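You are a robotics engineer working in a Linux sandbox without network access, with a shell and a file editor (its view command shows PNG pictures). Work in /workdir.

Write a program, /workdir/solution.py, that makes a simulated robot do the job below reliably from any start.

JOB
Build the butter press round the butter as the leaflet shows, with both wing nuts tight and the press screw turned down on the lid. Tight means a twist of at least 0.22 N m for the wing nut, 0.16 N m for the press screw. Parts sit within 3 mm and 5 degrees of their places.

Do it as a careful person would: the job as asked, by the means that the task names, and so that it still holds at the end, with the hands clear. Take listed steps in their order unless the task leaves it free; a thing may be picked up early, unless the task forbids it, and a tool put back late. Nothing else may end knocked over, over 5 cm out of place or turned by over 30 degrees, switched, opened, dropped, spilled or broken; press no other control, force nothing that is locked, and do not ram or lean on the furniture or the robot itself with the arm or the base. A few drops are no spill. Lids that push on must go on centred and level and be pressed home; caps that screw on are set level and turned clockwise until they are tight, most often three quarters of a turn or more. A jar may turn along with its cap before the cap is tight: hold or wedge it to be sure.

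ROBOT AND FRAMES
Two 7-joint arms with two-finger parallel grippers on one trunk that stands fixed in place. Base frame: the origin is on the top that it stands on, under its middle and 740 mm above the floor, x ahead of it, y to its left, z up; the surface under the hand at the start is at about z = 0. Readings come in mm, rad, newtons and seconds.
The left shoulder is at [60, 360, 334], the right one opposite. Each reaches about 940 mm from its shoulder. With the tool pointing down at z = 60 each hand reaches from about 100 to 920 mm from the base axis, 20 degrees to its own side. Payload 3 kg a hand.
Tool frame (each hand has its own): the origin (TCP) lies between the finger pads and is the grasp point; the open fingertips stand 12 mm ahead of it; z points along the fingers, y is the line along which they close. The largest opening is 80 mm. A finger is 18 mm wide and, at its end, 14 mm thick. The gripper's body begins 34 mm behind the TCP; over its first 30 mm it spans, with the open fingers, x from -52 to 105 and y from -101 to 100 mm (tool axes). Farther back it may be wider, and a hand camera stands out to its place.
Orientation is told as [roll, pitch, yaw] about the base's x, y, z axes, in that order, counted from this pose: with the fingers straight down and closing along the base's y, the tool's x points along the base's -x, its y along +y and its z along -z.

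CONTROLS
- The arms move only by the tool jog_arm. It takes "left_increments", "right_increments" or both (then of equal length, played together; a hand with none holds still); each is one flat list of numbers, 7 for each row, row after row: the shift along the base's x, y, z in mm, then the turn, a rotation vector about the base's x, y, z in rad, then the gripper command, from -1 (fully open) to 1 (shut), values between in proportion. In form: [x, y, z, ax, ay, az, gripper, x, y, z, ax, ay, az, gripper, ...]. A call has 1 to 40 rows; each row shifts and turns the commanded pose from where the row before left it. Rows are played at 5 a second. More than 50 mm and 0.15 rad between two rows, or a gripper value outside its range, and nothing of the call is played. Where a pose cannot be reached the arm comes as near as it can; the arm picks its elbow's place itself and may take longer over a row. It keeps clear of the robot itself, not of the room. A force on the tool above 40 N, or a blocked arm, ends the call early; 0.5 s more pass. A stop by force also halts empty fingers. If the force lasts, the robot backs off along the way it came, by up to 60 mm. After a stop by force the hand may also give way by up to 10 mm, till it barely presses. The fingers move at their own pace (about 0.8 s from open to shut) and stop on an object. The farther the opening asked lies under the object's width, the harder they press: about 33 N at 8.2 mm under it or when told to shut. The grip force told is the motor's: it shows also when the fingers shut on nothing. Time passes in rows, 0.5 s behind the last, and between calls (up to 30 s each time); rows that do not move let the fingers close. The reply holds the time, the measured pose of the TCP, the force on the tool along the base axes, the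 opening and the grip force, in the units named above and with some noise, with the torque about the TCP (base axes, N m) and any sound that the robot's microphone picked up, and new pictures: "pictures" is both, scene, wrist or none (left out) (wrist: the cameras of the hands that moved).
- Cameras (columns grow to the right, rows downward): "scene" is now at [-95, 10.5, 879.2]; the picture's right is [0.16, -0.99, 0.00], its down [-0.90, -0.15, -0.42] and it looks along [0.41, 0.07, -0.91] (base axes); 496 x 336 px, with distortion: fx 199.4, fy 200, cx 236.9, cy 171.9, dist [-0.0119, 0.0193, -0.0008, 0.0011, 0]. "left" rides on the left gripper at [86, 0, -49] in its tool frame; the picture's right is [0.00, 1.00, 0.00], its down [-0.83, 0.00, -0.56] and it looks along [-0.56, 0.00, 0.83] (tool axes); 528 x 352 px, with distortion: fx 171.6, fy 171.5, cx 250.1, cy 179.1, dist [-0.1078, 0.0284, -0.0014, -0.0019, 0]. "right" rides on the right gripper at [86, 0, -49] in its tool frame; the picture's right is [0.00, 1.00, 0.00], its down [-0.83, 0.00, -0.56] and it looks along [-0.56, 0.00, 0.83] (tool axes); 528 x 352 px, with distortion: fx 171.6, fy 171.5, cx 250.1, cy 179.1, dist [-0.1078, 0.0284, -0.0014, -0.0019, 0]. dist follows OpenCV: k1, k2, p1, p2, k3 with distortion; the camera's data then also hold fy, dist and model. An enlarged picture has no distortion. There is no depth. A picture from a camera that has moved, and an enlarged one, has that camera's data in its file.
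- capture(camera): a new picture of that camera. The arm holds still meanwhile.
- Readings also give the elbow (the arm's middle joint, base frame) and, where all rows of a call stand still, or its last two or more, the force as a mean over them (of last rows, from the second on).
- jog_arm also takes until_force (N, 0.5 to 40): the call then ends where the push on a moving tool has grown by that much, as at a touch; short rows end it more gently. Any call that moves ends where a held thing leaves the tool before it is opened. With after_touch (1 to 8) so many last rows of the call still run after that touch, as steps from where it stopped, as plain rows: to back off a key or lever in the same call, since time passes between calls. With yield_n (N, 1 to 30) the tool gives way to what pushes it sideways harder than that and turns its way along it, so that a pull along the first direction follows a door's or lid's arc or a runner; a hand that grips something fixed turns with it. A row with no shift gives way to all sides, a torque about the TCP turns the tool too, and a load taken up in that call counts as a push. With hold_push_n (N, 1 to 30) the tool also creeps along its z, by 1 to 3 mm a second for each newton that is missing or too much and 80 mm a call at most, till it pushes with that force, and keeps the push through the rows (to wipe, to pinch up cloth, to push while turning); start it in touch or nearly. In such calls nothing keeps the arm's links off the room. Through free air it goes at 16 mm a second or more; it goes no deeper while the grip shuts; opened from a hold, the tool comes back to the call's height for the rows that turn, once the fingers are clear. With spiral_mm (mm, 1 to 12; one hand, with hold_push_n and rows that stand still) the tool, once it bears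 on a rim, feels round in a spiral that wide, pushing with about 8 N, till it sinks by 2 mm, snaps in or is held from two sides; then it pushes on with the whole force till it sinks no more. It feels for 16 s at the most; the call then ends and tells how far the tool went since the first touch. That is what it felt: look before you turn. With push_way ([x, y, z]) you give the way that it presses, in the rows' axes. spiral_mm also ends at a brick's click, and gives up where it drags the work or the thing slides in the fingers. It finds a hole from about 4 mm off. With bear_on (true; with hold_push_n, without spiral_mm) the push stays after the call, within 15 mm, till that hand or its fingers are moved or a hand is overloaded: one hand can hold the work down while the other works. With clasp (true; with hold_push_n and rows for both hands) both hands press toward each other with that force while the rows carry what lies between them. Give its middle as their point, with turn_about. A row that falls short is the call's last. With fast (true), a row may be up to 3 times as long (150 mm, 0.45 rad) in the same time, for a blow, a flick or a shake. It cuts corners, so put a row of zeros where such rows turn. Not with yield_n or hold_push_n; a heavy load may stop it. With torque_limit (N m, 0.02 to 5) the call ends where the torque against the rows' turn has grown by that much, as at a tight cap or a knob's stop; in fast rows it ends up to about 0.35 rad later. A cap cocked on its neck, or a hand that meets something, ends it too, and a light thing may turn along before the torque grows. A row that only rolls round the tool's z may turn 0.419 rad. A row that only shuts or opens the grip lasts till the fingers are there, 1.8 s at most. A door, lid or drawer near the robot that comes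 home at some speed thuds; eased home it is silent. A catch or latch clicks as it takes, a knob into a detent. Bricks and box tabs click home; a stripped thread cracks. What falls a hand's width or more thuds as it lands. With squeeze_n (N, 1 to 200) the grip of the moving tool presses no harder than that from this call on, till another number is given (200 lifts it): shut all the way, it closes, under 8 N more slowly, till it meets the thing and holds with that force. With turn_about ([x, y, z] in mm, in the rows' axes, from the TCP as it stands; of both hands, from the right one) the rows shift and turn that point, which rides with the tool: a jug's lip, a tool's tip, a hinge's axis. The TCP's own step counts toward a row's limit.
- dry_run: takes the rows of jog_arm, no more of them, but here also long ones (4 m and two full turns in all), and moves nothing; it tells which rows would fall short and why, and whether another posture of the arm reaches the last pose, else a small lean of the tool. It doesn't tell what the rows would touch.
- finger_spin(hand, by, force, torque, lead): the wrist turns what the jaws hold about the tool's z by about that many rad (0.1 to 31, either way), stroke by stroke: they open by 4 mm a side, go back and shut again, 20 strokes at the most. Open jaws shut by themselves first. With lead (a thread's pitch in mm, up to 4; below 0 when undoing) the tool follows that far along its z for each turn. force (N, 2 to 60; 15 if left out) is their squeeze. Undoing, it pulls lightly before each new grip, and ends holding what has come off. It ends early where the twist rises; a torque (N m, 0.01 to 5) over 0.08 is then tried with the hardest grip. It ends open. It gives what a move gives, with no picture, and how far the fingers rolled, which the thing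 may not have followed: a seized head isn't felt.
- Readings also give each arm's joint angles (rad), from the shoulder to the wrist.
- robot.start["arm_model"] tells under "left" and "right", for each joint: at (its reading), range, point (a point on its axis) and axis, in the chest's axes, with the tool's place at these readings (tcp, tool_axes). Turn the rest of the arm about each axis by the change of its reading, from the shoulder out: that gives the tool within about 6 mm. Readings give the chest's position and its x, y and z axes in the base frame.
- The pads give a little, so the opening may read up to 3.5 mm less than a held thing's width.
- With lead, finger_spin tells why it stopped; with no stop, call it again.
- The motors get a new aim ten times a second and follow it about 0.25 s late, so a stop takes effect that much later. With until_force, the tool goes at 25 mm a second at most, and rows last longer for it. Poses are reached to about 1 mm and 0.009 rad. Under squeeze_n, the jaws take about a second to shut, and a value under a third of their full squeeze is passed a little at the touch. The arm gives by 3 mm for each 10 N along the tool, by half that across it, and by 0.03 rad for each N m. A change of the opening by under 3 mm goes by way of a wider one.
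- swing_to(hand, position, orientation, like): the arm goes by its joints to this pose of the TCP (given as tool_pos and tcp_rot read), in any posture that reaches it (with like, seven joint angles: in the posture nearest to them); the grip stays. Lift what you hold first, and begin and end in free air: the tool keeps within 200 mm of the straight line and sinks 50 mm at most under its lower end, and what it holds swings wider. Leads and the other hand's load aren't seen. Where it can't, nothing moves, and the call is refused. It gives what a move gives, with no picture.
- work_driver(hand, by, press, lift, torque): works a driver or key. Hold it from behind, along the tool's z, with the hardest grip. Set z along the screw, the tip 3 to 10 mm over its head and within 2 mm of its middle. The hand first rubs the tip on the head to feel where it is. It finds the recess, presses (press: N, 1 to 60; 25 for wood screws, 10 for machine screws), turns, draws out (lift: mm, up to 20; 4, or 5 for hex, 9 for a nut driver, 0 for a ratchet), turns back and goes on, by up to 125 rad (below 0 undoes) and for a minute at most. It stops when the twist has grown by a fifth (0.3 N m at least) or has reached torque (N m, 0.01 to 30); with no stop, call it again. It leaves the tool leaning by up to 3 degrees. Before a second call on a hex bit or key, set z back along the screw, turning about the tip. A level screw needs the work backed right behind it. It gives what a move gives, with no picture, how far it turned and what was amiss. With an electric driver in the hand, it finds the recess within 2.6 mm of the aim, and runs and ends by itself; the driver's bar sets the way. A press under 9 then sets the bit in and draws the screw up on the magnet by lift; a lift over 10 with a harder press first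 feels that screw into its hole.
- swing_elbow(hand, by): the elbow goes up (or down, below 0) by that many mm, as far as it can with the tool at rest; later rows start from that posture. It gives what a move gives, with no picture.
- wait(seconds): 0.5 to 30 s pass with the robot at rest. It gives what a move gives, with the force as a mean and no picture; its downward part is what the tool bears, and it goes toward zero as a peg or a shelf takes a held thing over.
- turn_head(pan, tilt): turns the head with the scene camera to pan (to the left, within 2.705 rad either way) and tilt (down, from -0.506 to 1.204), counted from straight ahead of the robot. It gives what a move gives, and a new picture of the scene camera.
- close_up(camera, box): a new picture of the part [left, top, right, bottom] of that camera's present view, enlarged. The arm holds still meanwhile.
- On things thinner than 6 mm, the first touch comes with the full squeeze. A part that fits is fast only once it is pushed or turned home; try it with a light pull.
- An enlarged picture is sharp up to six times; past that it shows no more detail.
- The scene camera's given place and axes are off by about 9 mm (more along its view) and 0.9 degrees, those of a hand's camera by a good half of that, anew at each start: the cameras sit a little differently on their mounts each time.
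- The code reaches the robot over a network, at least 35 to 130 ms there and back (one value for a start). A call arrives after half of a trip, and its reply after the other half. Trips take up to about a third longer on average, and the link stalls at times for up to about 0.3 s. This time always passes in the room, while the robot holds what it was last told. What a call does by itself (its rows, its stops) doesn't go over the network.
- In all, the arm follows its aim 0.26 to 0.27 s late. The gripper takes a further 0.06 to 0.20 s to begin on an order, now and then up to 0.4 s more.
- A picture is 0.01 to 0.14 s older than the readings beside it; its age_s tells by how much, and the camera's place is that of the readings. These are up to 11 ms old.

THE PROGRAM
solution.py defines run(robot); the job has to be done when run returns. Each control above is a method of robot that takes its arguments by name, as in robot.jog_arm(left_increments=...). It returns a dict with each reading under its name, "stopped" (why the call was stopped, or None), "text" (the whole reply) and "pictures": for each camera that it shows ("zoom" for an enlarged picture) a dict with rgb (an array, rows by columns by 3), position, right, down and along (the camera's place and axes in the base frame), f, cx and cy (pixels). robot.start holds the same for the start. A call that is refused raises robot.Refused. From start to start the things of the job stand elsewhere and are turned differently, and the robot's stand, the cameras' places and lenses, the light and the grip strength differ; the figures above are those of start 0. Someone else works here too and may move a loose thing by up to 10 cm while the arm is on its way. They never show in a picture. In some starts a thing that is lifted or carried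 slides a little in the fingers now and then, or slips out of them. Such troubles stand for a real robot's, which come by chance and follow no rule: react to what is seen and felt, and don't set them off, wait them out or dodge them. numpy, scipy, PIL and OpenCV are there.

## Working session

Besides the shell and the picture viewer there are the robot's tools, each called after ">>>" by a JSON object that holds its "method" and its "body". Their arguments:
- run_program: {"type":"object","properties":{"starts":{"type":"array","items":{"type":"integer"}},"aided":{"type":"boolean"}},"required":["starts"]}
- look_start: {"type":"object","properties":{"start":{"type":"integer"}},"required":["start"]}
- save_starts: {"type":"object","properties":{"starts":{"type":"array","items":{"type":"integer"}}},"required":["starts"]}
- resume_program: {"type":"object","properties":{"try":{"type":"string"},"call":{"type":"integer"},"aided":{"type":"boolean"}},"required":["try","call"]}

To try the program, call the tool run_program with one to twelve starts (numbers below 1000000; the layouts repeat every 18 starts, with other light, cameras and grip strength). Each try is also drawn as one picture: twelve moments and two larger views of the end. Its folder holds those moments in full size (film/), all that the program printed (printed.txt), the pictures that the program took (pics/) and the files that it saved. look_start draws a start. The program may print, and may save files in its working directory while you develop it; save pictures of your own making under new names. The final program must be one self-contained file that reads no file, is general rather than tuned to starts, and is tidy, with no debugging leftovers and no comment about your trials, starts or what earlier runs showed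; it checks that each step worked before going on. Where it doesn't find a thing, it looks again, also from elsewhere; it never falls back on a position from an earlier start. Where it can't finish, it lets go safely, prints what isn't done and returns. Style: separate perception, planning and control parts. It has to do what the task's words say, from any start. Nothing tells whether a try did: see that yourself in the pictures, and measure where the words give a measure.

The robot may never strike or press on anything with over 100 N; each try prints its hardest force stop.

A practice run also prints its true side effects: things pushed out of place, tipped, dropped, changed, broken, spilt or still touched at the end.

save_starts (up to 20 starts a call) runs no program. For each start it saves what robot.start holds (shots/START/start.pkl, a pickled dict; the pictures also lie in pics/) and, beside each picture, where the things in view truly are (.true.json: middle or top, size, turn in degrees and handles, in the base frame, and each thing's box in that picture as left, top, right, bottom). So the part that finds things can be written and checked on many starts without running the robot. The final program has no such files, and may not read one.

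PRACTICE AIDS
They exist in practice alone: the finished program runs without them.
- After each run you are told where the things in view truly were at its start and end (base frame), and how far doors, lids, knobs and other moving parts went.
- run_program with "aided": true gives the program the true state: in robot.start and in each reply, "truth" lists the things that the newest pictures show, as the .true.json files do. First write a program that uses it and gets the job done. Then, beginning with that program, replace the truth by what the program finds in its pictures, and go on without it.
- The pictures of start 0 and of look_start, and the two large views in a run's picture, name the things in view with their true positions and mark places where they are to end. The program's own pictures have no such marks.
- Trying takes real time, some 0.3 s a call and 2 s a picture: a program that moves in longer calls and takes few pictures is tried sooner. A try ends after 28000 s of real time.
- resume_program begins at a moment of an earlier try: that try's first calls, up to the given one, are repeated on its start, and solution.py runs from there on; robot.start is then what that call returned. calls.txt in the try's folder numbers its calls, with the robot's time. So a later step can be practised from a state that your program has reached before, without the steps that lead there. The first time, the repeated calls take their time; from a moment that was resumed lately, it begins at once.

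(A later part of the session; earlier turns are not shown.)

```bash
cd /workdir; cat src/c_perception.py
```

```text
# ======================================================================================
# Perception
# ======================================================================================

# How far a fit may shift and turn a standing thing, and, in the tool's axes, a held one.
ON_TABLE = np.array([8, 8, 0, 0, 0, 0.15])
FIRMLY_HELD = np.array([0.7, 0.4, 0.3, 0.003, 0.005, 0.005])
LOOSELY_HELD = np.array([0.4, 0.4, 3, 0.003, 0.07, 0.005])


class View:
    """An undistorted picture; mount corrects the camera's stated pose."""

    def __init__(self, picture, mount, fingers=()):
        self.image = cv2.GaussianBlur(picture["rgb"].astype(np.float32), (0, 0), 0.8)
        self.focal = picture["f"]
        self.middle = np.array([picture["cx"], picture["cy"]]) - 0.5
        self.stated = shift(*picture["position"])
        axes = np.array([picture["right"], picture["down"], picture["along"]]).T
        self.stated[:3, :3] = Rotation.from_matrix(axes).as_matrix()
        self.mount, self.fingers = mount, list(fingers)

    @property
    def pose(self):
        return self.stated @ self.mount.pose

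    @property
    def eye(self):
        return self.pose[:3, 3]

    def project(self, points):
        local = apply(inverse(self.pose), points)
        return local[..., :2] / local[..., 2:].clip(min=1) * self.focal + self.middle

    def shows(self, points, scene=(), border=4):
        """Which points lie in the picture with nothing in front of them."""
        pixels = self.project(points)
        shown = ((pixels > border) & (pixels < np.array(self.image.shape[1::-1]) - 1 - border)).all(1)
        for things, shrink in (scene, 0.2), (self.fingers, -1.5):
            for thing in things:
                local = inverse(thing.pose)
                shown[shown] = ~thing.shape.blocks(apply(local, self.eye), apply(local, points[shown]), shrink)
        return shown

    def colours(self):
        """Redness, blueness and brightness of each pixel against the mat, which is the least red thing."""
        red, green, blue = np.log(self.image + 8).transpose(2, 0, 1)
        colours = np.dstack([red - green, blue - green, green])
        return colours - np.median(colours[red - green < np.percentile(red - green, 40)], axis=0)


def sample(image, pixels):
    pixels = (pixels if pixels.ndim > 2 else pixels[None]).astype(np.float32)
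    return cv2.remap(image, pixels, None, cv2.INTER_LINEAR, borderMode=cv2.BORDER_REPLICATE)


def likeness(colours, colour):
    return np.exp(-0.5 * (((colours - colour[0]) / colour[1]) ** 2).sum(-1)).astype(np.float32)


class EdgeMatch:
    """The visible edge points of a thing, and the edges that a view shows across each of them."""

    def __init__(self, view, thing, scene, reach):
        self.view, self.thing = view, thing
        points, tangents = thing.shape.edges_from(apply(inverse(thing.pose), view.eye))
        shown = view.shows(apply(thing.pose, points), [thing] + [other for other in scene if other is not thing])
        self.points, self.share = points[shown], shown.mean()
        self.pixels = view.project(apply(thing.pose, self.points))
        along = unit(view.project(apply(thing.pose, self.points + 0.1 * tangents[shown])) - self.pixels)
        self.normals = along[:, ::-1] * [1, -1]
        self.scale = view.focal / max(norm(thing.centre() - view.eye), 70)      # pixels to a mm
        self.blur = np.hypot(0.6, 0.3 * self.scale)
        if len(self.points):
            self._search(along, min(reach * self.scale, 40) + 3 * self.blur + 2)

    def _search(self, along, reach):
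        steps = np.arange(-np.ceil(reach), np.ceil(reach) + 0.1, 0.5)
        across = self.pixels[:, None] + steps[:, None] * self.normals[:, None]
        profile = np.mean([sample(self.view.image, across + k * along[:, None]) for k in (-2, 0, 2)], axis=0)
        slope = np.linalg.norm(profile[:, 2:] - profile[:, :-2], axis=2)
        before, peak, after = slope[:, :-2], slope[:, 1:-1], slope[:, 2:]
        contrast = (peak / (0.035 * profile[:, 2:-2].mean(2) + 2.5)) ** 2
        self.strengths = contrast / (1 + contrast) * ((peak > before) & (peak >= after))
        self.offsets = steps[2:-2] + 0.25 * (before - after) / np.minimum(before - 2 * peak + after, -1e-6)

    def errors(self, spread):
        """For each point the way to its likeliest edge, in pixels, and how well that edge agrees."""
        moved = self.view.project(apply(self.thing.pose, self.points)) - self.pixels
        gaps = self.offsets - (moved * self.normals).sum(1)[:, None]
        agreement = self.strengths * np.exp(-0.5 * (gaps / spread) ** 2)
        best = np.arange(len(gaps)), agreement.argmax(1)
        return gaps[best], agreement[best]

    def jacobian(self, frame):
        """How the points move across their edges when they are shifted and turned in a frame."""
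        points, camera = apply(self.thing.pose, self.points), self.view.pose
        local = apply(inverse(camera), points)
        depthwise = -(self.normals * local[:, :2]).sum(1) / local[:, 2]
        pull = np.c_[self.normals, depthwise] * (self.view.focal / local[:, 2:]) @ camera[:3, :3].T
        return np.c_[pull @ frame[:3, :3], np.cross(points - frame[:3, 3], pull) @ frame[:3, :3]]


def match_edges(views, things, scene, reach):
    matches = [EdgeMatch(view, thing, scene, reach) for view in views for thing in things]
    return [match for match in matches if len(match.points) >= 8]


def agreement(views, thing, scene):
    """How well the views show the thing's edges where its pose puts them, from 0 to 1."""
    matches = match_edges(views, [thing], scene, 0)
    return float(np.concatenate([m.errors(1.3 * m.blur)[1] for m in matches]).mean()) if matches else 0.0


def fit(views, things, loose, scene, reach=4.0, pivot=shift()):
    """Lays the things' edges on those in the views by changing the poses in loose.

    loose maps things and camera mounts to the shifts and turns that they are allowed about
    the pivot, a frame in their own axes. reach is how far, in mm, the edges may be off.
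    """
    slots = {item: slice(6 * k, 6 * k + 6) for k, item in enumerate(loose)}
    stiffness = 1 / np.concatenate(list(loose.values())).clip(min=1e-6) ** 2
    change = np.zeros(len(stiffness))
    for off in np.geomspace(reach, 0.2, 3 + int(reach > 3) + int(reach > 8)):
        matches = match_edges(views, things, scene, 1.5 * off)
        for narrowing in 0.9, 0.7, 0.5, 0.4:
            normal, pull = np.diag(stiffness), -stiffness * change
            for match in matches:
                spread = np.hypot(1.3 * match.blur, narrowing * off * match.scale)
                gaps, weights = match.errors(spread)
                rows = np.zeros((len(gaps), len(change)))
                if match.thing in slots:
                    rows[:, slots[match.thing]] = match.jacobian(match.thing.pose @ pivot)
                if match.view.mount in slots:
                    rows[:, slots[match.view.mount]] = -match.jacobian(match.view.pose @ pivot)
                weighted = rows.T * weights / (2 * spread) ** 2
                normal, pull = normal + weighted @ rows, pull + weighted @ gaps
            step = np.linalg.solve(normal, pull)
            change += step
            for item, slot in slots.items():
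                item.pose = item.pose @ pivot @ advance(shift(), step[slot]) @ inverse(pivot)


class PlanView:
    """A view redrawn as seen from straight above, one map for each height, to search things in."""

    CELL, DIRECTIONS = 2.0, 12
    REGION = (0, 740), (-620, 700)

    def __init__(self, view):
        self.view, self.colours, self.maps = view, view.colours(), {}
        cells = np.stack(np.meshgrid(*(np.arange(*ends, 10.0) for ends in self.REGION), [0.0]), -1).reshape(-1, 3)
        cells = cells[view.shows(cells), :2]
        axes = [np.arange(low, high, self.CELL) for low, high in zip(cells.min(0) - 10, cells.max(0) + 10)]
        self.grid = np.stack(np.meshgrid(*axes, indexing="ij"), -1)
        self.free = None
        self.claim([])

    def claim(self, things, margin=-1.5):
        """Leaves only those pixels free that neither the fingers nor these things cover."""
        self.free = np.pad(np.ones(np.subtract(self.colours.shape[:2], 4), np.float32), 2)
        for thing in things + self.view.fingers:
            for low, high in thing.shape.hull_boxes():
                corners = apply(thing.pose, list(itertools.product(*zip(low - margin, high + margin))))
                cv2.fillConvexPoly(self.free, cv2.convexHull(self.view.project(corners).round().astype(np.int32)), 0)

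    def redraw(self, image, height):
        return sample(image, self.view.project(np.dstack([self.grid, np.full(self.grid.shape[:2], height)])))

    def colour_map(self, colour, height):
        return self.redraw(likeness(self.colours, colour) * self.free, height)

    def edge_maps(self, height):
        """For each direction, how surely an edge that runs that way passes through each cell."""
        if height not in self.maps:
            image = self.redraw(np.log(self.view.image + 20), height)
            x, y = (cv2.Sobel(image, cv2.CV_32F, *order) / 8 for order in ((0, 1), (1, 0)))
            xx, xy, yy = (x * x).sum(2), (x * y).sum(2), (y * y).sum(2)
            ways = np.linspace(0, 2 * np.pi, self.DIRECTIONS, endpoint=False, dtype=np.float32)[:, None, None]
            along = (xx + yy) / 2 + (xx - yy) / 2 * np.cos(ways) + xy * np.sin(ways)
            self.maps[height] = (xx + yy - along) / (xx + yy + 5 * along + 0.04 ** 2)
        return self.maps[height]

    def gather(self, maps, layers, cells, points):
        """For each cell the mean over points, counted from that cell, each read from its layer of maps."""
        strides = [maps.shape[2], 1]
        offsets = layers * maps[0].size + np.round(points[:, :2] / self.CELL).astype(int) @ strides
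        return maps.take(offsets[:, None] + cells @ strides, mode="clip").mean(0)

    def guesses(self, kind, count):
        """The likeliest poses of a standing thing of this kind, by its upper edges and its colours."""
        shape = kind.shape
        upper = (np.abs(shape.tangents[:, 2]) < 0.8) & ~shape.blocks(1e5 * UP, shape.points)
        upper &= shape.points[:, 2] > min(height for *_, height in kind.patches) - 3
        chosen = np.flatnonzero(upper)[::max(1, upper.sum() // 50)]
        points, slants = shape.points[chosen], np.arctan2(shape.tangents[chosen, 1], shape.tangents[chosen, 0])
        heights, levels = np.unique(kind.foot + 2 * np.round(points[:, 2] / 2), return_inverse=True)
        edges = np.concatenate([self.edge_maps(height) for height in heights])
        tints = np.array([self.colour_map(colour, kind.foot + height) for colour, *_, height in kind.patches])
        spots = np.array([(x, y, k) for k, (_, xs, ys, _) in enumerate(kind.patches) for x in xs for y in ys])
        cells = np.argwhere(cv2.blur(tints.max(0), (15, 15)) > 0.04)
        best, best_yaw = np.zeros((2, *self.grid.shape[:2]), np.float32)
        steps = int(kind.period * np.hypot(*points[:, :2].T).max() / 3.5) + 1
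        for yaw in np.linspace(0, min(kind.period, np.pi), steps, endpoint=False):
            tint = self.gather(tints, spots[:, 2], cells, apply(turn(z=yaw), spots))
            likely = cells[tint > 0.15]
            ways = np.round((slants + yaw) / np.pi * self.DIRECTIONS).astype(int) % self.DIRECTIONS
            score = self.gather(edges, levels * self.DIRECTIONS + ways, likely, apply(turn(z=yaw), points))
            score *= tint[tint > 0.15] ** 0.4
            better = score > best[tuple(likely.T)]
            best[tuple(likely[better].T)], best_yaw[tuple(likely[better].T)] = score[better], yaw
        peaks = map(tuple, np.argwhere((best == cv2.dilate(best, np.ones((7, 7)))) & (best > 0.2)))
        peaks = sorted(peaks, key=lambda cell: -best[cell])[:count]
        return [shift(*self.grid[cell], kind.foot) @ turn(z=best_yaw[cell]) for cell in peaks]

    def tint(self, thing):
        """How well the thing's spots have their colours, from 0 to 1."""
        values = []
        for colour, xs, ys, height in thing.kind.patches:
            pixels = self.view.project(apply(thing.pose, list(itertools.product(xs, ys, [height]))))
            values.append(np.mean(likeness(sample(self.colours, pixels), colour) * sample(self.free, pixels)))
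        return float(np.prod(values) ** (1 / len(values)))

    def outlines(self, mask, least):
        """The table points of each patch of a mask that has at least so many square mm."""
        count, labels = cv2.connectedComponents(cv2.morphologyEx(mask.astype(np.uint8), cv2.MORPH_OPEN, np.ones((2, 2))))
        patches = (self.grid[labels == label] for label in range(1, count))
        return [patch for patch in patches if len(patch) * self.CELL ** 2 > least]

    def leaflets(self):
        """The white sheets that lean away from the robot, found by their edges on the table."""
        found = []
        for patch in self.outlines(self.colour_map(WHITE, 0) > 0.25, 2000):
            ys, first = np.unique(patch[:, 1], return_index=True)
            xs = patch[first, 0]
            slants = np.linspace(-0.4, 0.4, 81)
            gaps = xs - slants[:, None] * ys
            fronts = np.percentile(gaps, 25, axis=1)
            on_edge = np.abs(gaps - fronts[:, None]) < 3
            k = on_edge.sum(1).argmax()
            low, high = ys[on_edge[k]][[0, -1]]
            if on_edge[k].sum() * self.CELL > 130 and xs.min() > 300:
                middle = (low + high) / 2
                pose = shift(fronts[k] + slants[k] * middle - 1, middle) @ turn(z=-slants[k]) @ turn(y=LEAFLET_LEAN)
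                found.append(Thing("leaflet", Shape().solid((0, 60), span((high - low) / 2 + 2), (0, 300)), pose))
        return found

    def clutter(self, known):
        """Whatever is neither mat nor a known thing, as boxes to keep clear of."""
        self.claim(known, margin=8)
        redness, blueness, brightness = self.colours.transpose(2, 0, 1)
        foreign = redness + 0.15 * brightness.clip(-0.3, 0.5) > 0.14
        found = []
        for patch in self.outlines(self.redraw(foreign * self.free, 0) > 0.5, 500):
            middle, size, degrees = cv2.minAreaRect(patch.astype(np.float32))
            shape = Shape().solid(span(size[0] / 2), span(size[1] / 2), (0, CLUTTER_HEIGHT))
            found.append(Thing("clutter", shape, shift(*middle) @ turn(z=np.radians(degrees))))
        return found


def best_fit(views, thing, scene, play, starts, pivot=shift()):
    """Fits the thing from several starting poses, keeps the best, and tells how well it agrees."""
    trials, others = [thing.at(pose) for pose in starts], [other for other in scene if other is not thing]
    for trial in trials:
        fit(views, [trial], {trial: play}, others, pivot=pivot)
    scores = [agreement(views, trial, others) for trial in trials]
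    thing.pose = trials[int(np.argmax(scores))].pose
    return max(scores)


def settle(views, thing, scene, reach=0):
    """Fits a standing thing that may be so far off, both ways round if they differ."""
    steps = np.arange(-reach, reach + 1, 5)
    starts = [thing.pose @ shift(x, y) @ turn(z=yaw) for x in steps for y in steps
              for yaw in ([0, np.pi] if thing.kind.period > np.pi else [0])]
    return best_fit(views, thing, scene, ON_TABLE * [1, 1, 1, 1, 1, thing.kind.period > 0], starts)


def fit_held(view, part, scene, tool, evidence):
    """Fits a held part. It is taken to sit as it was gripped, unless a slid pose agrees better by so much."""
    held, slid = inverse(tool) @ part.pose, part.at(part.pose)
    spin = [0, 0, 0, 0, 0, 0.2 * (part.name in ("lid", "nut"))]      # these are held by a round stem
    starts = [tool @ shift(z=z) @ turn(y=tilt) @ held for z in (0, 4) for tilt in (-0.07, 0, 0.07)]
    others = [thing for thing in scene if thing is not part]
    firm = best_fit([view], part, others, FIRMLY_HELD + spin, [part.pose], inverse(held))
    loose = best_fit([view], slid, others, LOOSELY_HELD + spin, starts, inverse(held))
    if loose > firm + .06: note('  held', firm, loose, loose > firm + evidence, difference(held, inverse(tool) @ slid.pose))  # DEBUG
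    if loose > firm + evidence:
        part.pose = slid.pose
    return max(firm, loose)


def overlaps(thing, scene):
    """Whether the thing's middle lies within another part of the kit, other than its holder."""
    for other in scene:
        if other.kind and other.name != thing.kind.holder:
            middle, corners = apply(inverse(other.pose), thing.centre()), other.shape.corners()
            if (middle > corners.min(0) - 3).all() and (middle < corners.max(0) + 3).all():
                return True
    return False


def rate(plan, thing, scene):
    """Fits the thing to a plan's view, and tells how surely it stands there."""
    shown = plan.view.shows(apply(thing.pose, thing.shape.points)).mean()
    if shown < 0.6 or plan.tint(thing) < 0.05:
        return 0.0
    return settle([plan.view], thing, scene) * plan.tint(thing) ** 0.3 * shown


def still_there(plans, thing, scene):
    others = [other for other in scene if other is not thing and other.kind]
    trials = [(plan, thing.at(thing.pose)) for plan in plans]
    score, trial = max(((rate(plan, trial, others), trial) for plan, trial in trials), key=lambda pair: pair[0])
    note('  still', score, trial)  # DEBUG
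    thing.pose = trial.pose
    return score > 0.5


def detect(plans, name, scene, least=0.45):
    """A thing of this kind that is not in the scene yet, or None. Its holder is searched first."""
    kind = KINDS[name]
    holders = [thing for thing in scene if thing.name == kind.holder]
    sockets = [holder.pose @ turn(z=yaw) @ shift(*socket, kind.foot)
               for holder in holders for yaw in (0, np.pi) for socket in kind.sockets]
    for plan in plans:
        plan.claim([thing for thing in scene if thing not in holders])
    for anywhere, least in (False, 0.3), (True, least):
        rated = []
        for plan in plans:
            for pose in plan.guesses(kind, 3) if anywhere else sockets:
                thing = Thing(name, kind.shape, pose, kind)
                rated.append((rate(plan, thing, scene), thing))
        rated = [(score, thing) for score, thing in rated if not overlaps(thing, scene)]
        score, thing = max(rated, key=lambda pair: pair[0], default=(0, None))
        note('detect', name, anywhere, sorted([r[0] for r in rated])[::-1][:4])  # DEBUG
        if score > least:
            return thing
    return None
```

```bash
cd /workdir; cat src/d_planning.py
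```

```text
# ======================================================================================
# Planning
# ======================================================================================

READY_HEIGHT = 330.0    # an empty hand swings from place to place at this height
LOOK_HEIGHT = 70.0      # the hand looks at a part from this far above its grasp
HOVER_HEIGHT = 9.0      # and at the seat with the part this far above all that it could touch
RELEASE_GAP = 7.0       # how much wider than a part the fingers open to let it go
TURNING_OPENING = 56.0  # they open this far to pass round a wing nut or the knob
EASY, FAIR, DESPERATE = 6, 12, 25       # costs of plans
ROW = 40.0, 0.13        # the longest shift and turn of one row
WORK_AREA = (100, 600), (-420, 540)     # where parts may be set down
MOULD = Shape().solid(span(80), span(50), (TOP, RIM + 20))
TRUNK = Thing("trunk", Shape().cylinder(0, 0, 40, (0, 900))
              .cylinder(60, 360, 52, (0, 420)).cylinder(60, -360, 52, (0, 420)))
ARM_FEET = Thing("feet", Shape().solid((-100, 140), (260, 460), (0, 60)).solid((-100, 140), (-460, -260), (0, 60)))


@dataclass(eq=False)
class Grip:
    """A way to hold a part, or to set the open fingers behind it in order to rake it along."""
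    width: float            # its thickness between the pads
    floor: float            # the height on it down to which the fingertips may reach
    depth: float            # how far it must rise from where it stands, and the fingers over it
    headings: tuple         # of the hand; at zero the fingers close along the part's y
    offsets: tuple = (0,)
    tilts: tuple = (0,)
    gap: float = 16         # how much wider than the part the fingers open to take it
    squeeze: float = 200
    skews: tuple = (0,)     # how far the pads may stand askew to its faces
    rakes: bool = False

    @property
    def opening(self):
        return self.width + self.gap

    def grasps(self):
        """Tool poses in the part's frame, each with a cost that favours the upright and central ones."""
        for yaw, offset, skew, tilt in itertools.product(self.headings, self.offsets, self.skews, self.tilts):
            height = self.floor + 12 * np.cos(tilt) + 9.5 * abs(np.sin(tilt))
            yield (abs(offset - 8 * tilt) / 12 + 3 * abs(tilt) + 8 * abs(skew),
                   turn(z=yaw) @ shift(offset, 0, height) @ turn(z=skew) @ turn(y=tilt) @ DOWN)

    def upright_grasps(self):
        cheapest = min(cost for cost, _ in self.grasps())
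        return [grasp for cost, grasp in self.grasps() if cost < cheapest + 0.01][:4]


@dataclass(eq=False)
class Step:
    """One step of the leaflet: where its parts go on the board, and how they are handled."""
    name: str
    seats: list
    entry: float            # how far over its seat the part comes clear
    grip: Grip
    aside: tuple = None     # the grips for moving it to a handier spot first
    push: float = 12
    lead_in: float = None   # how far over its seat it meets what guides it, if that is less than entry
    thread: float = 0       # how far over its seat a threaded part comes to rest when it is set on
    pitch: float = 0
    torque: float = 0       # what it is tightened to

    def __post_init__(self):
        self.lead_in = self.lead_in or self.entry
        self.aside = (self.grip,) if self.aside is None else self.aside

    def goals(self, press, seats):
        """The poses in which the part fills one of the seats."""
        period = np.pi / 4 if self.thread else KINDS[self.name].period
        return [press.pose @ seat @ turn(z=yaw) for seat in seats for yaw in np.arange(0, 6.2, period)]


ALONG, ACROSS, AROUND = (0, np.pi), span(np.pi / 2), tuple(np.arange(12) * np.pi / 6)
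TILTS = 0, 0.15, 0.3, 0.45, 0.6, 0.75
BAR_GRIP = Grip(34, 8.5, 18, ALONG, range(-75, 76, 15), (0, 0.25, 0.5), gap=9)
RAKE_GAP = 3.5          # between raking fingers and the part, as they dip in behind it
RAKE = Grip(54, 12, 16, ACROSS, (17 + 9 + RAKE_GAP,), (0, -0.12, -0.24), rakes=True)
STEPS = {step.name: step for step in [
    Step("plate", [shift(z=TOP - 6)], 6, Grip(53, 8.5, 15, ALONG, (-20, -10, 0, 10, 20), TILTS[:5]), push=8,
         aside=(Grip(53, 4, 18, ALONG, (-30, 0, 18, 36), TILTS + (0.85,), gap=26, skews=(0, -0.25, 0.25, -0.5, 0.5)),)),
    Step("butter", [shift(z=TOP + 12)], 2, Grip(48, 14, 30, ALONG, (-20, -10, 0, 10), TILTS[:5], squeeze=14),
         aside=(Grip(48, 14, 30, ALONG, (-10, 0, 10, 20, 30), TILTS + (0.85,), squeeze=14),), push=3),
    Step("side", [shift(0, -34.5, TOP - 10), shift(0, 34.5, TOP - 10) @ turn(z=np.pi)], 64,
         Grip(14, 64.5, 18, ALONG, (0,), TILTS[:4]), lead_in=10),
    Step("end", [shift(x, 0, TOP) for x in span(56.5)], 64, Grip(13, 54.5, 22, ACROSS, (0, 5, 10, 15, 20), TILTS[2:5])),
    Step("clamp", [shift(x, 0, RIM - 29) for x in span(70.5)], 29,
         Grip(13, 29.8, 12, ACROSS, (15, 20, 25, 30, 35), TILTS[:5]),
         aside=(Grip(13, 28, 14, ACROSS, (-20, 0, 20), TILTS),)),
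    Step("lid", [shift(z=RIM - 12)], 14, Grip(24, 16, 22, AROUND, (0,), TILTS[:4]), push=6,
         aside=(Grip(24, 16, 22, AROUND, (0,), TILTS),)),
    Step("crossbar", [shift(z=SHOULDER)], 32, BAR_GRIP, aside=(RAKE, BAR_GRIP)),
    Step("nut", [shift(x, 0, SHOULDER + 20) for x in span(POST)], 12, Grip(17, 1.5, 25, ALONG),
         aside=(Grip(17, 1.5, 25, ALONG, (0,), TILTS + (0.85,)), Grip(41, 4, 22, ACROSS, (0,), TILTS + (0.85,))),
         push=4, thread=7.5, pitch=1.25, torque=0.32),
    Step("screw", [shift(z=RIM + 22)], 36, Grip(40.5, 53, 22, AROUND[::3]), aside=(),
         push=4, thread=20, pitch=3, torque=0.26),
]}


def raised(pose, height):
    return shift(z=height) @ pose


def camera_over(target, distance, yaw, pitch, camera):
    """The tool pose from which a hand's camera, whose pose in the tool is given, looks at a point."""
    pose = turn(z=yaw) @ turn(y=pitch) @ DOWN
    return shift(*(target - apply(pose @ camera, [0, 0, distance]))) @ pose


def hand_heading(tool):
    return float(np.arctan2(-tool[0, 1], tool[1, 1]))


def path(start, end, extra_turns=0, row=ROW, eased=True):
    """Row by row from one tool pose to another; the heading changes the short way, plus whole turns."""
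    spin = wrap(hand_heading(end) - hand_heading(start)) + 2 * np.pi * extra_turns
    tip = rotation_vector(inverse(turn(z=spin) @ start) @ end)
    way = end[:3, 3] - start[:3, 3]
    length = max(norm(way) / row[0], (np.hypot(spin, norm(tip)) + abs(tip[2])) / row[1], 1e-3)
    shares = np.linspace(0, 1, int(np.ceil(length * (1.57 if eased else 1))) + 1)[1:]
    poses = []
    for share in (1 - np.cos(np.pi * shares)) / 2 if eased else shares:
        poses.append(turn(z=share * spin) @ start @ turn(*share * tip))
        poses[-1][:3, 3] = start[:3, 3] + share * way
    return poses


def stroke(start, axis, angle, drop=0.0, row=0.13):
    """Row by row a turn about an upright axis through a point, sinking evenly by drop."""
    shares = np.linspace(0, 1, int(np.ceil(abs(angle) / row)) + 1)[1:]
    return [raised(turn_about(axis, share * angle) @ start, -share * drop) for share in shares]


class Obstacles:
    """Things as oriented boxes, to measure how far something keeps from them."""

    def __init__(self, things):
        self.kit = [thing for thing in things if thing is not TRUNK]
        boxes = [thing.shape.hull_boxes() for thing in things]
        self.centres = np.vstack([apply(thing.pose, box.mean(1)) for thing, box in zip(things, boxes)])
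        self.halves = np.vstack([(box[:, 1] - box[:, 0]) / 2 for box in boxes])
        self.axes = np.vstack([[thing.pose[:3, :3].T] * len(box) for thing, box in zip(things, boxes)])

    def clearance(self, shape, pose):
        """A lower bound on the gap, by separating axes; below zero they overlap."""
        boxes, own = shape.hull_boxes(), pose[:3, :3].T
        crossed = np.cross(own[None, :, None], self.axes[:, None]).reshape(-1, 9, 3)
        ways = unit(np.concatenate([np.broadcast_to(own, self.axes.shape), self.axes, crossed], axis=1))
        apart = np.abs(ways @ apply(pose, boxes.mean(1)).T - ways @ self.centres[:, :, None])
        apart -= np.abs(ways @ own.T) @ (boxes[:, 1] - boxes[:, 0]).T / 2
        apart -= np.abs(ways @ self.axes.transpose(0, 2, 1)) @ self.halves[:, :, None]
        return float(np.where(np.abs(ways).sum(2, keepdims=True) > 0.5, apart, -np.inf).max(1).min())


def is_clear(poses, loads, obstacles, gap=14):
    """loads are the shapes that move with the tool, each with its pose in the tool's frame."""
    return all(obstacles.clearance(shape, pose @ place) > gap for pose in poses for shape, place in loads)


@dataclass
class Route:
    """Tool poses row by row, the joint angles at their end, and the least room that the joints had."""
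    poses: list
    joints: np.ndarray
    room: float = np.inf


class Arm:
    """The kinematics of one arm."""

    ROOM = 0.1          # how far, in rad, moves should keep from the joints' ends
    STRETCHED = 0.55    # joint 4 when the arm is as good as straight
    WRIST = 210, 88     # from the TCP back to the last link, and from there across to the wrist
    FOLDED = 240        # the wrist keeps this far from the shoulder where it has the choice

    def __init__(self, model, chest):
        self.zero, self.limits = np.array(model["at"]), np.array(model["range"], float)
        self.limits[3, 0] = self.STRETCHED
        self.points, self.axes = np.array(model["point"]) + chest, unit(np.array(model["axis"]))
        self.tool = shift(*np.add(model["tcp"], chest))
        self.tool[:3, :3] = Rotation.from_matrix(np.transpose(model["tool_axes"])).as_matrix()
        self.descents = {}

    def chain(self, joints):
        """The tool's pose, and a point and the direction of each joint's axis."""
        links = np.tile(np.eye(4), (7, 1, 1))
        links[:, :3, :3] = Rotation.from_rotvec(self.axes * (joints - self.zero)[:, None]).as_matrix()
        links[:, :3, 3] = self.points - np.einsum("kij,kj->ki", links[:, :3, :3], self.points)
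        links = np.array(list(itertools.accumulate(links, np.matmul)))
        points = np.einsum("kij,kj->ki", links[:, :3, :3], self.points) + links[:, :3, 3]
        return links[-1] @ self.tool, points, np.einsum("kij,kj->ki", links[:, :3, :3], self.axes)

    def forward(self, joints):
        """The tool's pose, and its Jacobian."""
        pose, points, axes = self.chain(joints)
        return pose, np.hstack([np.cross(axes, pose[:3, 3] - points), axes]).T

    def forearm(self, joints):
        """The pose at the wrist whose y is the axis of joint 6 and whose z points along the forearm."""
        _, points, axes = self.chain(joints)
        pose, along = shift(*points[5]), axes[4] * np.sign(axes[4] @ (points[5] - points[3]))
        pose[:3, :3] = np.transpose([np.cross(axes[5], along), axes[5], along])
        return pose

    def follow(self, route, poses):
        """The route carried on through these poses with the least joint motion; joints rest at their ends."""
        joints, room, weights = route.joints, route.room, np.array([1, 1, 1, 300, 300, 300])
        for target in poses + poses[-1:]:
            pose, jacobian = self.forward(joints)
            jacobian, error = jacobian * weights[:, None], difference(pose, target) * weights
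            step, free = np.zeros(7), np.ones(7, bool)
            for _ in range(2):
                part = jacobian * free
                wish = joints + step + part.T @ np.linalg.solve(part @ part.T + 25 * np.eye(6), error - jacobian @ step)
                step, free = wish.clip(*self.limits.T) - joints, wish == wish.clip(*self.limits.T)
                if free.all():
                    break
            joints = joints + step
            room = min(room, (np.abs(self.limits.T - joints).min(0) * [1, 1, 1, 2, 1, 1, 0.6]).min())
            if norm(error - jacobian @ step) > 3 or np.abs(step).max() > 0.6:
                return Route(route.poses + poses, joints, -1)
        return Route(route.poses + poses, joints, room)

    def posture(self, pose):
        """A route that consists of this pose alone, reached with the elbow straight up."""
        way = pose[:3, 3] - self.points[0]
        joints = np.array([self.axes[0, 2] * np.arctan2(way[1], way[0]), 0, 0, 1.9, 0, 1.2, 0])
        spin = np.sign(self.axes[6, 2]) * (hand_heading(pose) - hand_heading(self.forward(joints)[0]))
        joints[6] = self.limits[6].mean() + wrap(spin - self.limits[6].mean())
        route = self.follow(Route([], joints), path(self.forward(joints)[0], pose, row=(70, 0.3), eased=False))
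        return Route([pose], route.joints, route.room)

    def fold(self, pose):
        """How far the wrist is from the shoulder."""
        way = apply(inverse(pose), self.points[0]) + [0, 0, self.WRIST[0]]
        return np.hypot(way[2], np.hypot(*way[:2]) - self.WRIST[1])

    def outward(self, pose, least=FOLDED):
        """The pose moved away from the shoulder, if need be, till the arm need not fold too much."""
        for _ in range(8):
            lack = least - self.fold(pose)
            if lack < 0.3:
                break
            pose = shift(*lack * unit((pose[:3, 3] - self.points[0]) * [1, 1, 0])) @ pose
        return pose

    def leg(self, start, end, extra_turns=0):
        """A path that bends round the shoulder where the straight one would come too near it."""
        least, poses = min(self.FOLDED, self.fold(start), self.fold(end)), [start]
        for pose in path(start, end, extra_turns):
            bent = self.outward(pose, least)
            too_far = norm(bent[:3, 3] - poses[-1][:3, 3]) > ROW[0] + 5
            poses += path(poses[-1], bent, eased=False) if too_far else [bent]
        return poses[1:]

    def through(self, route, waypoints):
        """The route carried on through waypoints, turning whichever way round the wrist can."""
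        for end in waypoints:
            start = route.poses[-1]
            if route.room < 0 or np.allclose(start, end, atol=1e-4):
                continue
            options = [self.follow(route, self.leg(start, end))]
            wrist = options[0].joints[6] - self.limits[6].mean()
            if abs(wrist) > np.ptp(self.limits[6]) / 2 - 3 * self.ROOM:
                options.append(self.follow(route, self.leg(start, end, -np.sign(wrist * self.axes[6, 2]))))
            route = max(options, key=lambda option: option.room)
        return route

    def over(self, pose, height):
        return self.outward(raised(pose, height - pose[2, 3]))

    def ready(self, pose):
        """High above a pose, but well in front of the trunk and the shoulders."""
        return self.over(shift(max(380 - pose[0, 3], 0)) @ pose, READY_HEIGHT)

    def round_shoulder(self, start, end):
        """The stops that divide a wide swing round the shoulder into short ones."""
        shoulder = self.points[0] * [1, 1, 0]
        first, last = (np.arctan2(pose[1, 3] - shoulder[1], pose[0, 3] - shoulder[0]) for pose in (start, end))
        ways = np.linspace(first, last, int(abs(last - first) / 1.3) + 2)[1:-1]
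        return [shift(*shoulder) @ turn(z=way) @ shift(480, 0, 420) @ DOWN for way in ways]

    def way_down(self, pose, depth):
        """Waypoints from the ready pose: above all things, where the hand looks, and plumb down to the pose."""
        look = self.outward(raised(pose, max(LOOK_HEIGHT, depth)))
        return [self.over(pose, max(look[2, 3], 210)), look, raised(pose, depth), pose]

    def leeway(self, pose, depth):
        """A quick test: by how much the pose is neither too near the shoulder nor too far from it."""
        return min(735 - self.fold(pose), self.fold(raised(pose, depth)) - 195)

    def descent(self, pose, depth):
        key = (pose.round(3) + 0).tobytes(), depth
        if key not in self.descents:
            self.descents[key] = (self.through(self.posture(self.ready(pose)), self.way_down(pose, depth))
                                  if self.leeway(pose, depth) > 0 else Route([pose], self.zero, -1))
        return self.descents[key]

    def reluctance(self, pose):
        """A cost that leaves each side of the table to its own arm, and keeps the hand from the other's foot."""
        outline = apply(pose, HAND_OUTLINE)[:, :2]
        gap = np.linalg.norm(outline - self.points[0, :2] * [1, -1], axis=1).min()
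        return -pose[1, 3] / self.points[0, 1] + (max(160 - gap, 0) / 12) ** 2

    def transit(self, route, end, loads, obstacles):
        """The route carried on to a pose: up, across at a clear height, and down; or None."""
        start = route.poses[-1]
        lowest = max(start[2, 3], end[2, 3])
        for by_middle in False, True:
            levels = (level for level in np.arange(lowest, max(lowest, 340) + 1, 20)
                      if is_clear(self.crossing(start, end, level, by_middle, row=(50, 0.6)), loads, obstacles))
            for level in itertools.islice(levels, 3):
                over = self.crossing(start, end, level, by_middle, row=(np.inf, np.inf))
                climb = self.through(route, over[:1])
                across = self.through(climb, over[1:])
                whole = self.through(across, [end])
                stretches = ((whole.poses[len(route.poses):len(climb.poses)], 1),
                             (whole.poses[len(climb.poses):len(across.poses):2], 10),
                             (whole.poses[len(across.poses):], 1))
                if whole.room >= 0 and all(is_clear(poses, loads, obstacles, gap) for poses, gap in stretches):
                    return whole
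        return None

    def crossing(self, start, end, level, by_middle, row):
        """Poses on a level way from above one pose to above another; the hand may turn over the table's middle."""
        over = [self.over(start, level), self.over(end, level)]
        if by_middle:
            over[1:1] = [shift(400, 0, level) @ shift(*-pose[:3, 3]) @ pose for pose in over]
        return over[:1] + [pose for a, b in zip(over, over[1:]) for pose in path(a, b, row=row, eased=False)]


@dataclass(eq=False)
class Plan:
    """Which hand takes which part how, and to which pose."""
    cost: float
    hand: "Hand"
    part: Thing
    grip: Grip
    grasp: np.ndarray       # the tool in the part's frame
    goal: np.ndarray        # the part in the base frame
    step: Step = None       # None if the part only goes aside
    route: Route = None     # from the ready pose to the goal
    crossing: list = None   # the stretch of it from above the part to above the goal
    held: np.ndarray = None     # once it is taken: the part in the tool's frame
    origin: np.ndarray = None   # and where it stood

    @property
    def hover(self):
        """How far over its goal the part is brought."""
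        return HOVER_HEIGHT + (self.step.entry if self.step else 0)

    def posture(self):
        """What the plans have in common that take a part with the arm in much the same way."""
        return self.hand, *(self.part.pose[:2, 3] / 20).round(), *self.grasp[:3, :3].round(2).flat

    def pull(self):
        """Row by row the raking fingers draw the part toward the hand's camera, up to its goal."""
        return path(self.part.pose @ self.grasp, self.goal @ self.grasp @ shift(RAKE_GAP), row=(4, 0.05), eased=False)


def crowding(tool, opening, obstacles):
    """What it costs that the hand comes near other things in this pose."""
    body = obstacles.clearance(HAND_BODY, tool)
    fingers = obstacles.clearance(finger_shape(opening), tool) if body > 2.5 else 0
    return np.inf if fingers < 0.3 else (max(13 - body, 0) / 4) ** 2 + max(2.5 - fingers, 0) ** 2 / 2


def plan_route(plan, obstacles):
    """The whole way of a plan from the ready pose to the part's goal, or None."""
    arm, grip, pick, place = plan.hand.arm, plan.grip, plan.part.pose @ plan.grasp, plan.goal @ plan.grasp
    route, empty = arm.descent(pick, grip.depth), [(hand_shape(grip.opening), shift())]
    if route.room < 0:
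        return None
    if grip.rakes:
        whole = arm.follow(route, plan.pull())
        if apply(inverse(pick), place[:3, 3])[0] < 0 or not is_clear(plan.pull()[::3], empty, obstacles, gap=0):
            return None
    else:
        arrival = arm.descent(place, plan.hover)
        if arrival.room >= 0 and plan.step and plan.step.thread:
            arrival = arm.follow(arrival, stroke(place, plan.goal[:3, 3], -np.pi - 0.3, row=0.4))
        if arrival.room < 0:
            return None
        lifted = arm.through(route, [raised(pick, grip.depth)])
        loads = [(hand_shape(grip.width), shift()), (plan.part.shape, inverse(plan.grasp))]
        across = arm.transit(lifted, raised(place, plan.hover), loads, obstacles)
        plan.crossing = across and across.poses[len(lifted.poses) - 1:]
        whole = across and arm.through(across, [place])
    if not whole or whole.room < 0 or not is_clear(route.poses[::2], empty, obstacles, gap=-0.5):
        return None
    forearms = [arm.forearm(route.joints), arm.forearm(whole.joints)]
    return whole if is_clear(forearms, [(FOREARM, shift())], Obstacles(obstacles.kit), gap=4) else None


def plan_moves(grip, parts, goals, hands, scene, step=None, dearest=25):
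    """Ways to bring one of the parts to one of the goals, which come with costs; the best first.

    The costly tests are put off till a plan is the cheapest one left.
    """
    def rate_goal(plan):
        return crowding(plan.goal @ plan.grasp, grip.width + RELEASE_GAP, obstacles[plan.part])

    def rate_route(plan):
        plan.route = plan_route(plan, obstacles[plan.part])
        if not plan.route:
            return np.inf
        return 4 * max(1 - plan.route.room / Arm.ROOM, 0) + max(len(plan.route.poses) - 70, 0) / 40

    queue, obstacles = [], {part: Obstacles([thing for thing in scene if thing is not part]) for part in parts}
    for part, hand, (cost, grasp) in itertools.product(parts, hands, grip.grasps()):
        pick = part.pose @ grasp
        if hand.arm.leeway(pick, grip.depth) > 0:
            cost += hand.arm.reluctance(pick) + crowding(pick, grip.opening, obstacles[part])
            for extra, goal in goals if cost < dearest else []:
                total = cost + extra + abs(wrap(heading(goal) - heading(part.pose))) / 6
                plan = Plan(total, hand, part, grip, grasp, goal, step)
                queue.append((total, len(queue), plan, [rate_route, rate_goal]))
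    heapq.heapify(queue)
    while queue and queue[0][0] < dearest:
        _, number, plan, tests = heapq.heappop(queue)
        if tests:
            plan.cost += tests.pop()(plan)
            heapq.heappush(queue, (plan.cost, number, plan, tests))
        else:
            yield plan


def plan_fittings(step, parts, goals, hands, scene, dearest):
    return plan_moves(step.grip, parts, [(0, goal) for goal in goals], hands, scene, step, dearest)


def awkwardness(grip, pose, hands, obstacles):
    """A quick estimate of what it costs to take a part that stands in this pose with an upright hand."""
    costs = []
    for grasp in grip.upright_grasps:
        tool = pose @ grasp
        cost = min(hand.arm.reluctance(tool) + (max(70 - hand.arm.leeway(tool, grip.depth), 0) / 20) ** 2 for hand in hands)
        costs.append(cost + crowding(tool, grip.opening + 2, obstacles) if cost < FAIR else np.inf)
    return min(costs)


def handy_spots(step, part, hands, scene, raked, count=60):
    """Poses on the table, each with a cost, where the part stands free and is easier to take."""
    obstacles, spots, (low, high) = Obstacles(scene), [], np.array(WORK_AREA).T
    if raked:
        poses = [part.pose @ shift(y=way) for way in range(-80, 81, 4) if way]
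    else:
        grid = itertools.product(*(np.arange(*ends, 24) for ends in WORK_AREA), (0, -0.2, 0.2, -0.8, 0.8, -1.6, 1.6))
        poses = [shift(x, y) @ turn(z=heading(part.pose) + yaw) for x, y, yaw in grid]
    for pose in poses:
        distance = norm((pose - part.pose)[:2, 3])
        corners = apply(pose, part.shape.corners())[:, :2]
        if (corners > low).all() and (corners < high).all() and distance < 420:
            gap = obstacles.clearance(part.shape, pose)
            if gap > 3:
                cost = awkwardness(step.grip, pose, hands, obstacles) + max(20 - gap, 0) / 8
                spots.append((cost + distance / 80, pose))
    chosen, dearest = [], min(awkwardness(step.grip, part.pose, hands, obstacles) + 2, FAIR)
    for cost, pose in sorted(spots, key=lambda pair: pair[0]):
        if cost < dearest and len(chosen) < count and all(norm((pose - other) @ [40, 0, 0, 1]) > 25 for _, other in chosen):
            chosen.append((cost, pose))
    return chosen


def plan_detours(step, part, goals, hands, scene, later=()):
    """Ways to move a part aside to where a hand can take it on to a goal, also with the later things about.

    A part that must not touch the table is set down askew on its seat instead.
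    """
    future, plans, served = [thing for thing in scene if thing is not part] + list(later), [], {}
    for raked, grips in itertools.groupby(step.aside, key=lambda grip: grip.rakes):
        spots = ([(abs(yaw) + abs(x) / 25, goal @ shift(x) @ turn(z=yaw)) for goal in goals
                  for x in (-25, 0, 25) for yaw in (-0.8, -0.55, 0, 0.55, 0.8)] if step.name == "butter"
                 else handy_spots(step, part, hands, future, raked))
        plans += [plan_moves(grip, [part], spots, hands, scene, dearest=DESPERATE) for grip in grips]
    for plan in heapq.merge(*plans, key=lambda plan: plan.cost):
        if id(plan.goal) not in served:
            moved = part.at(plan.goal)
            served[id(plan.goal)] = next(plan_fittings(step, [moved], goals, hands, future + [moved], FAIR), None)
        if served[id(plan.goal)]:
            yield plan
```

```bash
cd /workdir; cat src/e_control.py
```

```text
# ======================================================================================
# Control
# ======================================================================================

class Trouble(Exception):
    """A step did not go as planned; it may be tried again."""


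class Blocked(Trouble):
    """The arm did not get where it was sent."""


class Dropped(Trouble):
    """The held part left the fingers."""


class Hand:
    """One arm with its gripper and its camera.

    The robot takes steps, not poses, so aim keeps count of the pose that the hand was last sent to.
    A stop makes that count unsure; doubt is its variance, against that of the hand's arrivals.
    """

    def __init__(self, robot, side):
        self.robot, self.side, self.sign = robot, side, 1 if side == "left" else -1
        self.arm = Arm(robot.start["arm_model"][side], np.array(robot.start["chest position"]))
        self.read(robot.start)
        self.aim, self.doubt, self.opening = self.pose, 1.0, 80.0
        self.mount = Thing("camera mount", None)
        self.lens = robot.start["pictures"][side]
        self.camera = inverse(self.pose) @ View(self.lens, self.mount).stated
        self.front = shift(480, self.sign * 300, 400) @ DOWN
        self.rest = shift(-60, self.sign * 880, 420) @ turn(z=self.sign * 1.8) @ DOWN

    def read(self, reply):
        self.pose = shift(*reply[f"{self.side}_tool_pos"])
        self.pose[:3, :3] = Rotation.from_euler("xyz", reply[f"{self.side}_tcp_rot"]).as_matrix() @ DOWN[:3, :3]
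        self.joints = np.array(reply[f"{self.side}_joint angles"])
        self.width = reply[f"{self.side}_grip_width"]
        self.force = np.array(reply[f"{self.side}_force"])
        self.torque = np.array(reply[f"{self.side}_ft_torque"])

    def here(self):
        return Route([self.aim], self.joints)

    def increments(self, poses):
        rows = [[*difference(a, b), 1 - self.opening / 40] for a, b in zip([self.aim] + poses, poses)]
        return {f"{self.side}_increments": np.ravel(rows).tolist()}

    def can_follow(self, route):
        """Asks the robot whether it could go this way."""
        poses = route.poses[::-int(np.ceil(len(route.poses) / 40))][::-1]
        try:
            text = self.robot.dry_run(**self.increments(poses))["text"]
        except self.robot.Refused:
            return True     # too long to be asked in one piece; each move is still checked as it ends
        note('dry', text[:200] if "every row" not in text else 'ok')  # DEBUG
        return "every row is in reach" in text

    def lose_count(self):
        self.aim, self.doubt = self.pose, 6.0

    def play(self, poses, **options):
        """Goes through the poses, one a row. Tells why the move was stopped, or None."""
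        for first in range(0, len(poses), 40):
            batch = poses[first:first + 40]
            try:
                reply = self.robot.jog_arm(**self.increments(batch), **options)
            except self.robot.Refused as refusal:
                raise Trouble(f"a move was refused ({refusal})") from None
            self.read(reply)
            self.aim = batch[-1]
            self.reply = reply  # DEBUG
            if reply["stopped"]:
                "row's line" in reply["stopped"] or note('stop', reply["stopped"], self.pose[:3, 3], self.force, self.torque)  # DEBUG
                self.lose_count()
                if "left the tool" in reply["stopped"]:
                    raise Dropped("the part slipped out of the fingers")
                return reply["stopped"]
        return None

    def travel(self, poses):
        """A move through free air, which must arrive. Where it arrives sets the aim right."""
        for _ in range(2):
            end = poses[-1]
            if self.play(poses + [end]):
                raise Blocked("the hand met something on its way")
            error, trust = difference(end, self.pose), self.doubt / (self.doubt + 1)
            if norm(error[:3]) > 3 or norm(error[3:]) > .02: note('off', error, self.doubt, self.joints)  # DEBUG
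            if norm(error[:3]) > 12 or norm(error[3:]) > 0.1:
                self.lose_count()
                raise Blocked("the arm fell short")
            if norm(error[:3]) > 3.5 or norm(error[3:]) > 0.025:
                trust = 0.85
            self.aim, self.doubt = advance(end, trust * error), trust + 0.02
            if trust * norm(error[:3]) < 1:
                return
            poses = path(self.aim, end)

    def go(self, pose):
        self.travel(path(self.aim, pose))

    def go_by(self, *waypoints):
        """Goes through waypoints, bending round the shoulder and turning the way that the wrist can."""
        self.travel(self.arm.through(self.here(), waypoints).poses[1:] or [self.aim])

    def try_swing(self, pose):
        angles = Rotation.from_matrix((pose @ DOWN)[:3, :3]).as_euler("xyz")
        try:
            reply = self.robot.swing_to(hand=self.side, position=pose[:3, 3].tolist(), orientation=angles.tolist(),
                                        like=self.arm.posture(pose).joints.tolist())
        except self.robot.Refused:
            note('refused', self.side, self.pose[:3, 3], pose[:3, 3])  # DEBUG
            return False
        self.read(reply)
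        self.aim, self.doubt = pose, 0.2
        if np.abs(self.joints - self.arm.posture(pose).joints).max() > .3: note('swing', self.side, difference(self.pose, pose), self.joints - self.arm.posture(pose).joints)  # DEBUG
        if reply["stopped"]:
            note('swing stopped', reply["stopped"], self.pose[:3, 3], self.joints)  # DEBUG
            self.lose_count()
            raise Blocked("the hand met something on its way")
        return True

    def withdraw(self):
        """Takes the hand up to where it can swing; if the other arm is in the way, it first draws back from it."""
        for _ in range(4):
            try:
                return self.go_by(self.arm.over(self.aim, max(self.aim[2, 3], 210)), self.arm.ready(self.aim))
            except Blocked:
                self.play(path(self.aim, shift(*35 * unit((self.front - self.aim)[:2, 3])) @ self.aim))
        raise Blocked("the arm is stuck")

    def swing(self, pose):
        """Takes the empty hand to a pose high up, with the arm in its usual posture; tells whether it could."""
        if self.pose[2, 3] < READY_HEIGHT - 10:
            self.withdraw()
        for stop in self.arm.round_shoulder(self.aim, pose):
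            self.try_swing(stop)
        return self.try_swing(pose) or self.try_swing(self.front) and self.try_swing(pose)

    def retire(self):
        """Takes the hand out of the other one's way."""
        if norm(self.pose[:3, 3] - self.rest[:3, 3]) > 20:
            self.swing(self.rest)

    def touch(self, pose, force, row=4.0):
        """Goes slowly and straight toward a pose; tells whether it met something on the way."""
        start, way, doubt = self.aim, difference(self.aim, pose), self.doubt
        stopped = self.play(path(start, pose, row=(row, 0.05), eased=False), until_force=force)
        if stopped and "on the row's line" in stopped:
            on_line = advance(start, way * (difference(start, self.pose)[:3] @ way[:3]) / (way[:3] @ way[:3]))
            if norm(difference(on_line, self.pose)[:3]) < 2:
                self.aim, self.doubt = on_line, doubt + 1
        return bool(stopped)

    def rise(self, height):
        """Goes gently straight up."""
        self.travel(path(self.aim, raised(self.aim, height), row=(8, 0.1)))

    def set_opening(self, opening, **options):
        self.opening = float(np.clip(opening, 0, 80))
        if self.play([self.aim], **options):
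            self.play([self.aim], **options)

    def twist(self, axis, drop, torque, row):
        """Turns half a turn clockwise about an upright axis; tells whether it ended early, at this torque.

        Once the work resists, the hand goes on by small steps and measures at rest.
        """
        start = self.aim
        if not self.play(stroke(start, axis, -np.pi, drop, row), torque_limit=torque / 2):
            return False
        done = np.pi / 2 - wrap(hand_heading(self.aim) - hand_heading(start) + np.pi / 2)
        for _ in np.arange(done, np.pi + 0.25, 0.04):
            self.play(stroke(self.aim, axis, -0.04) * 3)
            note('  creep', wrap(hand_heading(self.pose) - hand_heading(start)), self.torque, self.force, self.width)  # DEBUG
            if self.torque[2] > torque:
                return True
        return False

    def look(self, points):
        """An undistorted close-up that shows the points as large as can be."""
        local = apply(inverse(self.pose @ self.camera), points)
        rays = (local[:, :2] / local[:, 2:].clip(min=1)).clip(-1.6, 1.6)
        square = (rays ** 2).sum(1, keepdims=True).clip(max=2.5)
        k1, k2 = self.lens["dist"][:2]
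        pixels = rays * (1 + k1 * square + k2 * square ** 2) * self.lens["f"] + [self.lens["cx"], self.lens["cy"]]
        whole = np.array(self.lens["rgb"].shape[1::-1], float)
        low, high = pixels.min(0).clip(0, whole), pixels.max(0).clip(0, whole)
        size = whole * np.clip(((high - low) / whole).max(), 1 / 6, 1)
        corner = ((low + high - size) / 2).clip(0, whole - size)
        reply = self.robot.close_up(camera=self.side, box=np.r_[corner, corner + size].round().astype(int).tolist())
        fingers = Thing("fingers", visible_hand(self.width), self.pose)
        return View(reply["pictures"]["zoom"], self.mount, [fingers])
```

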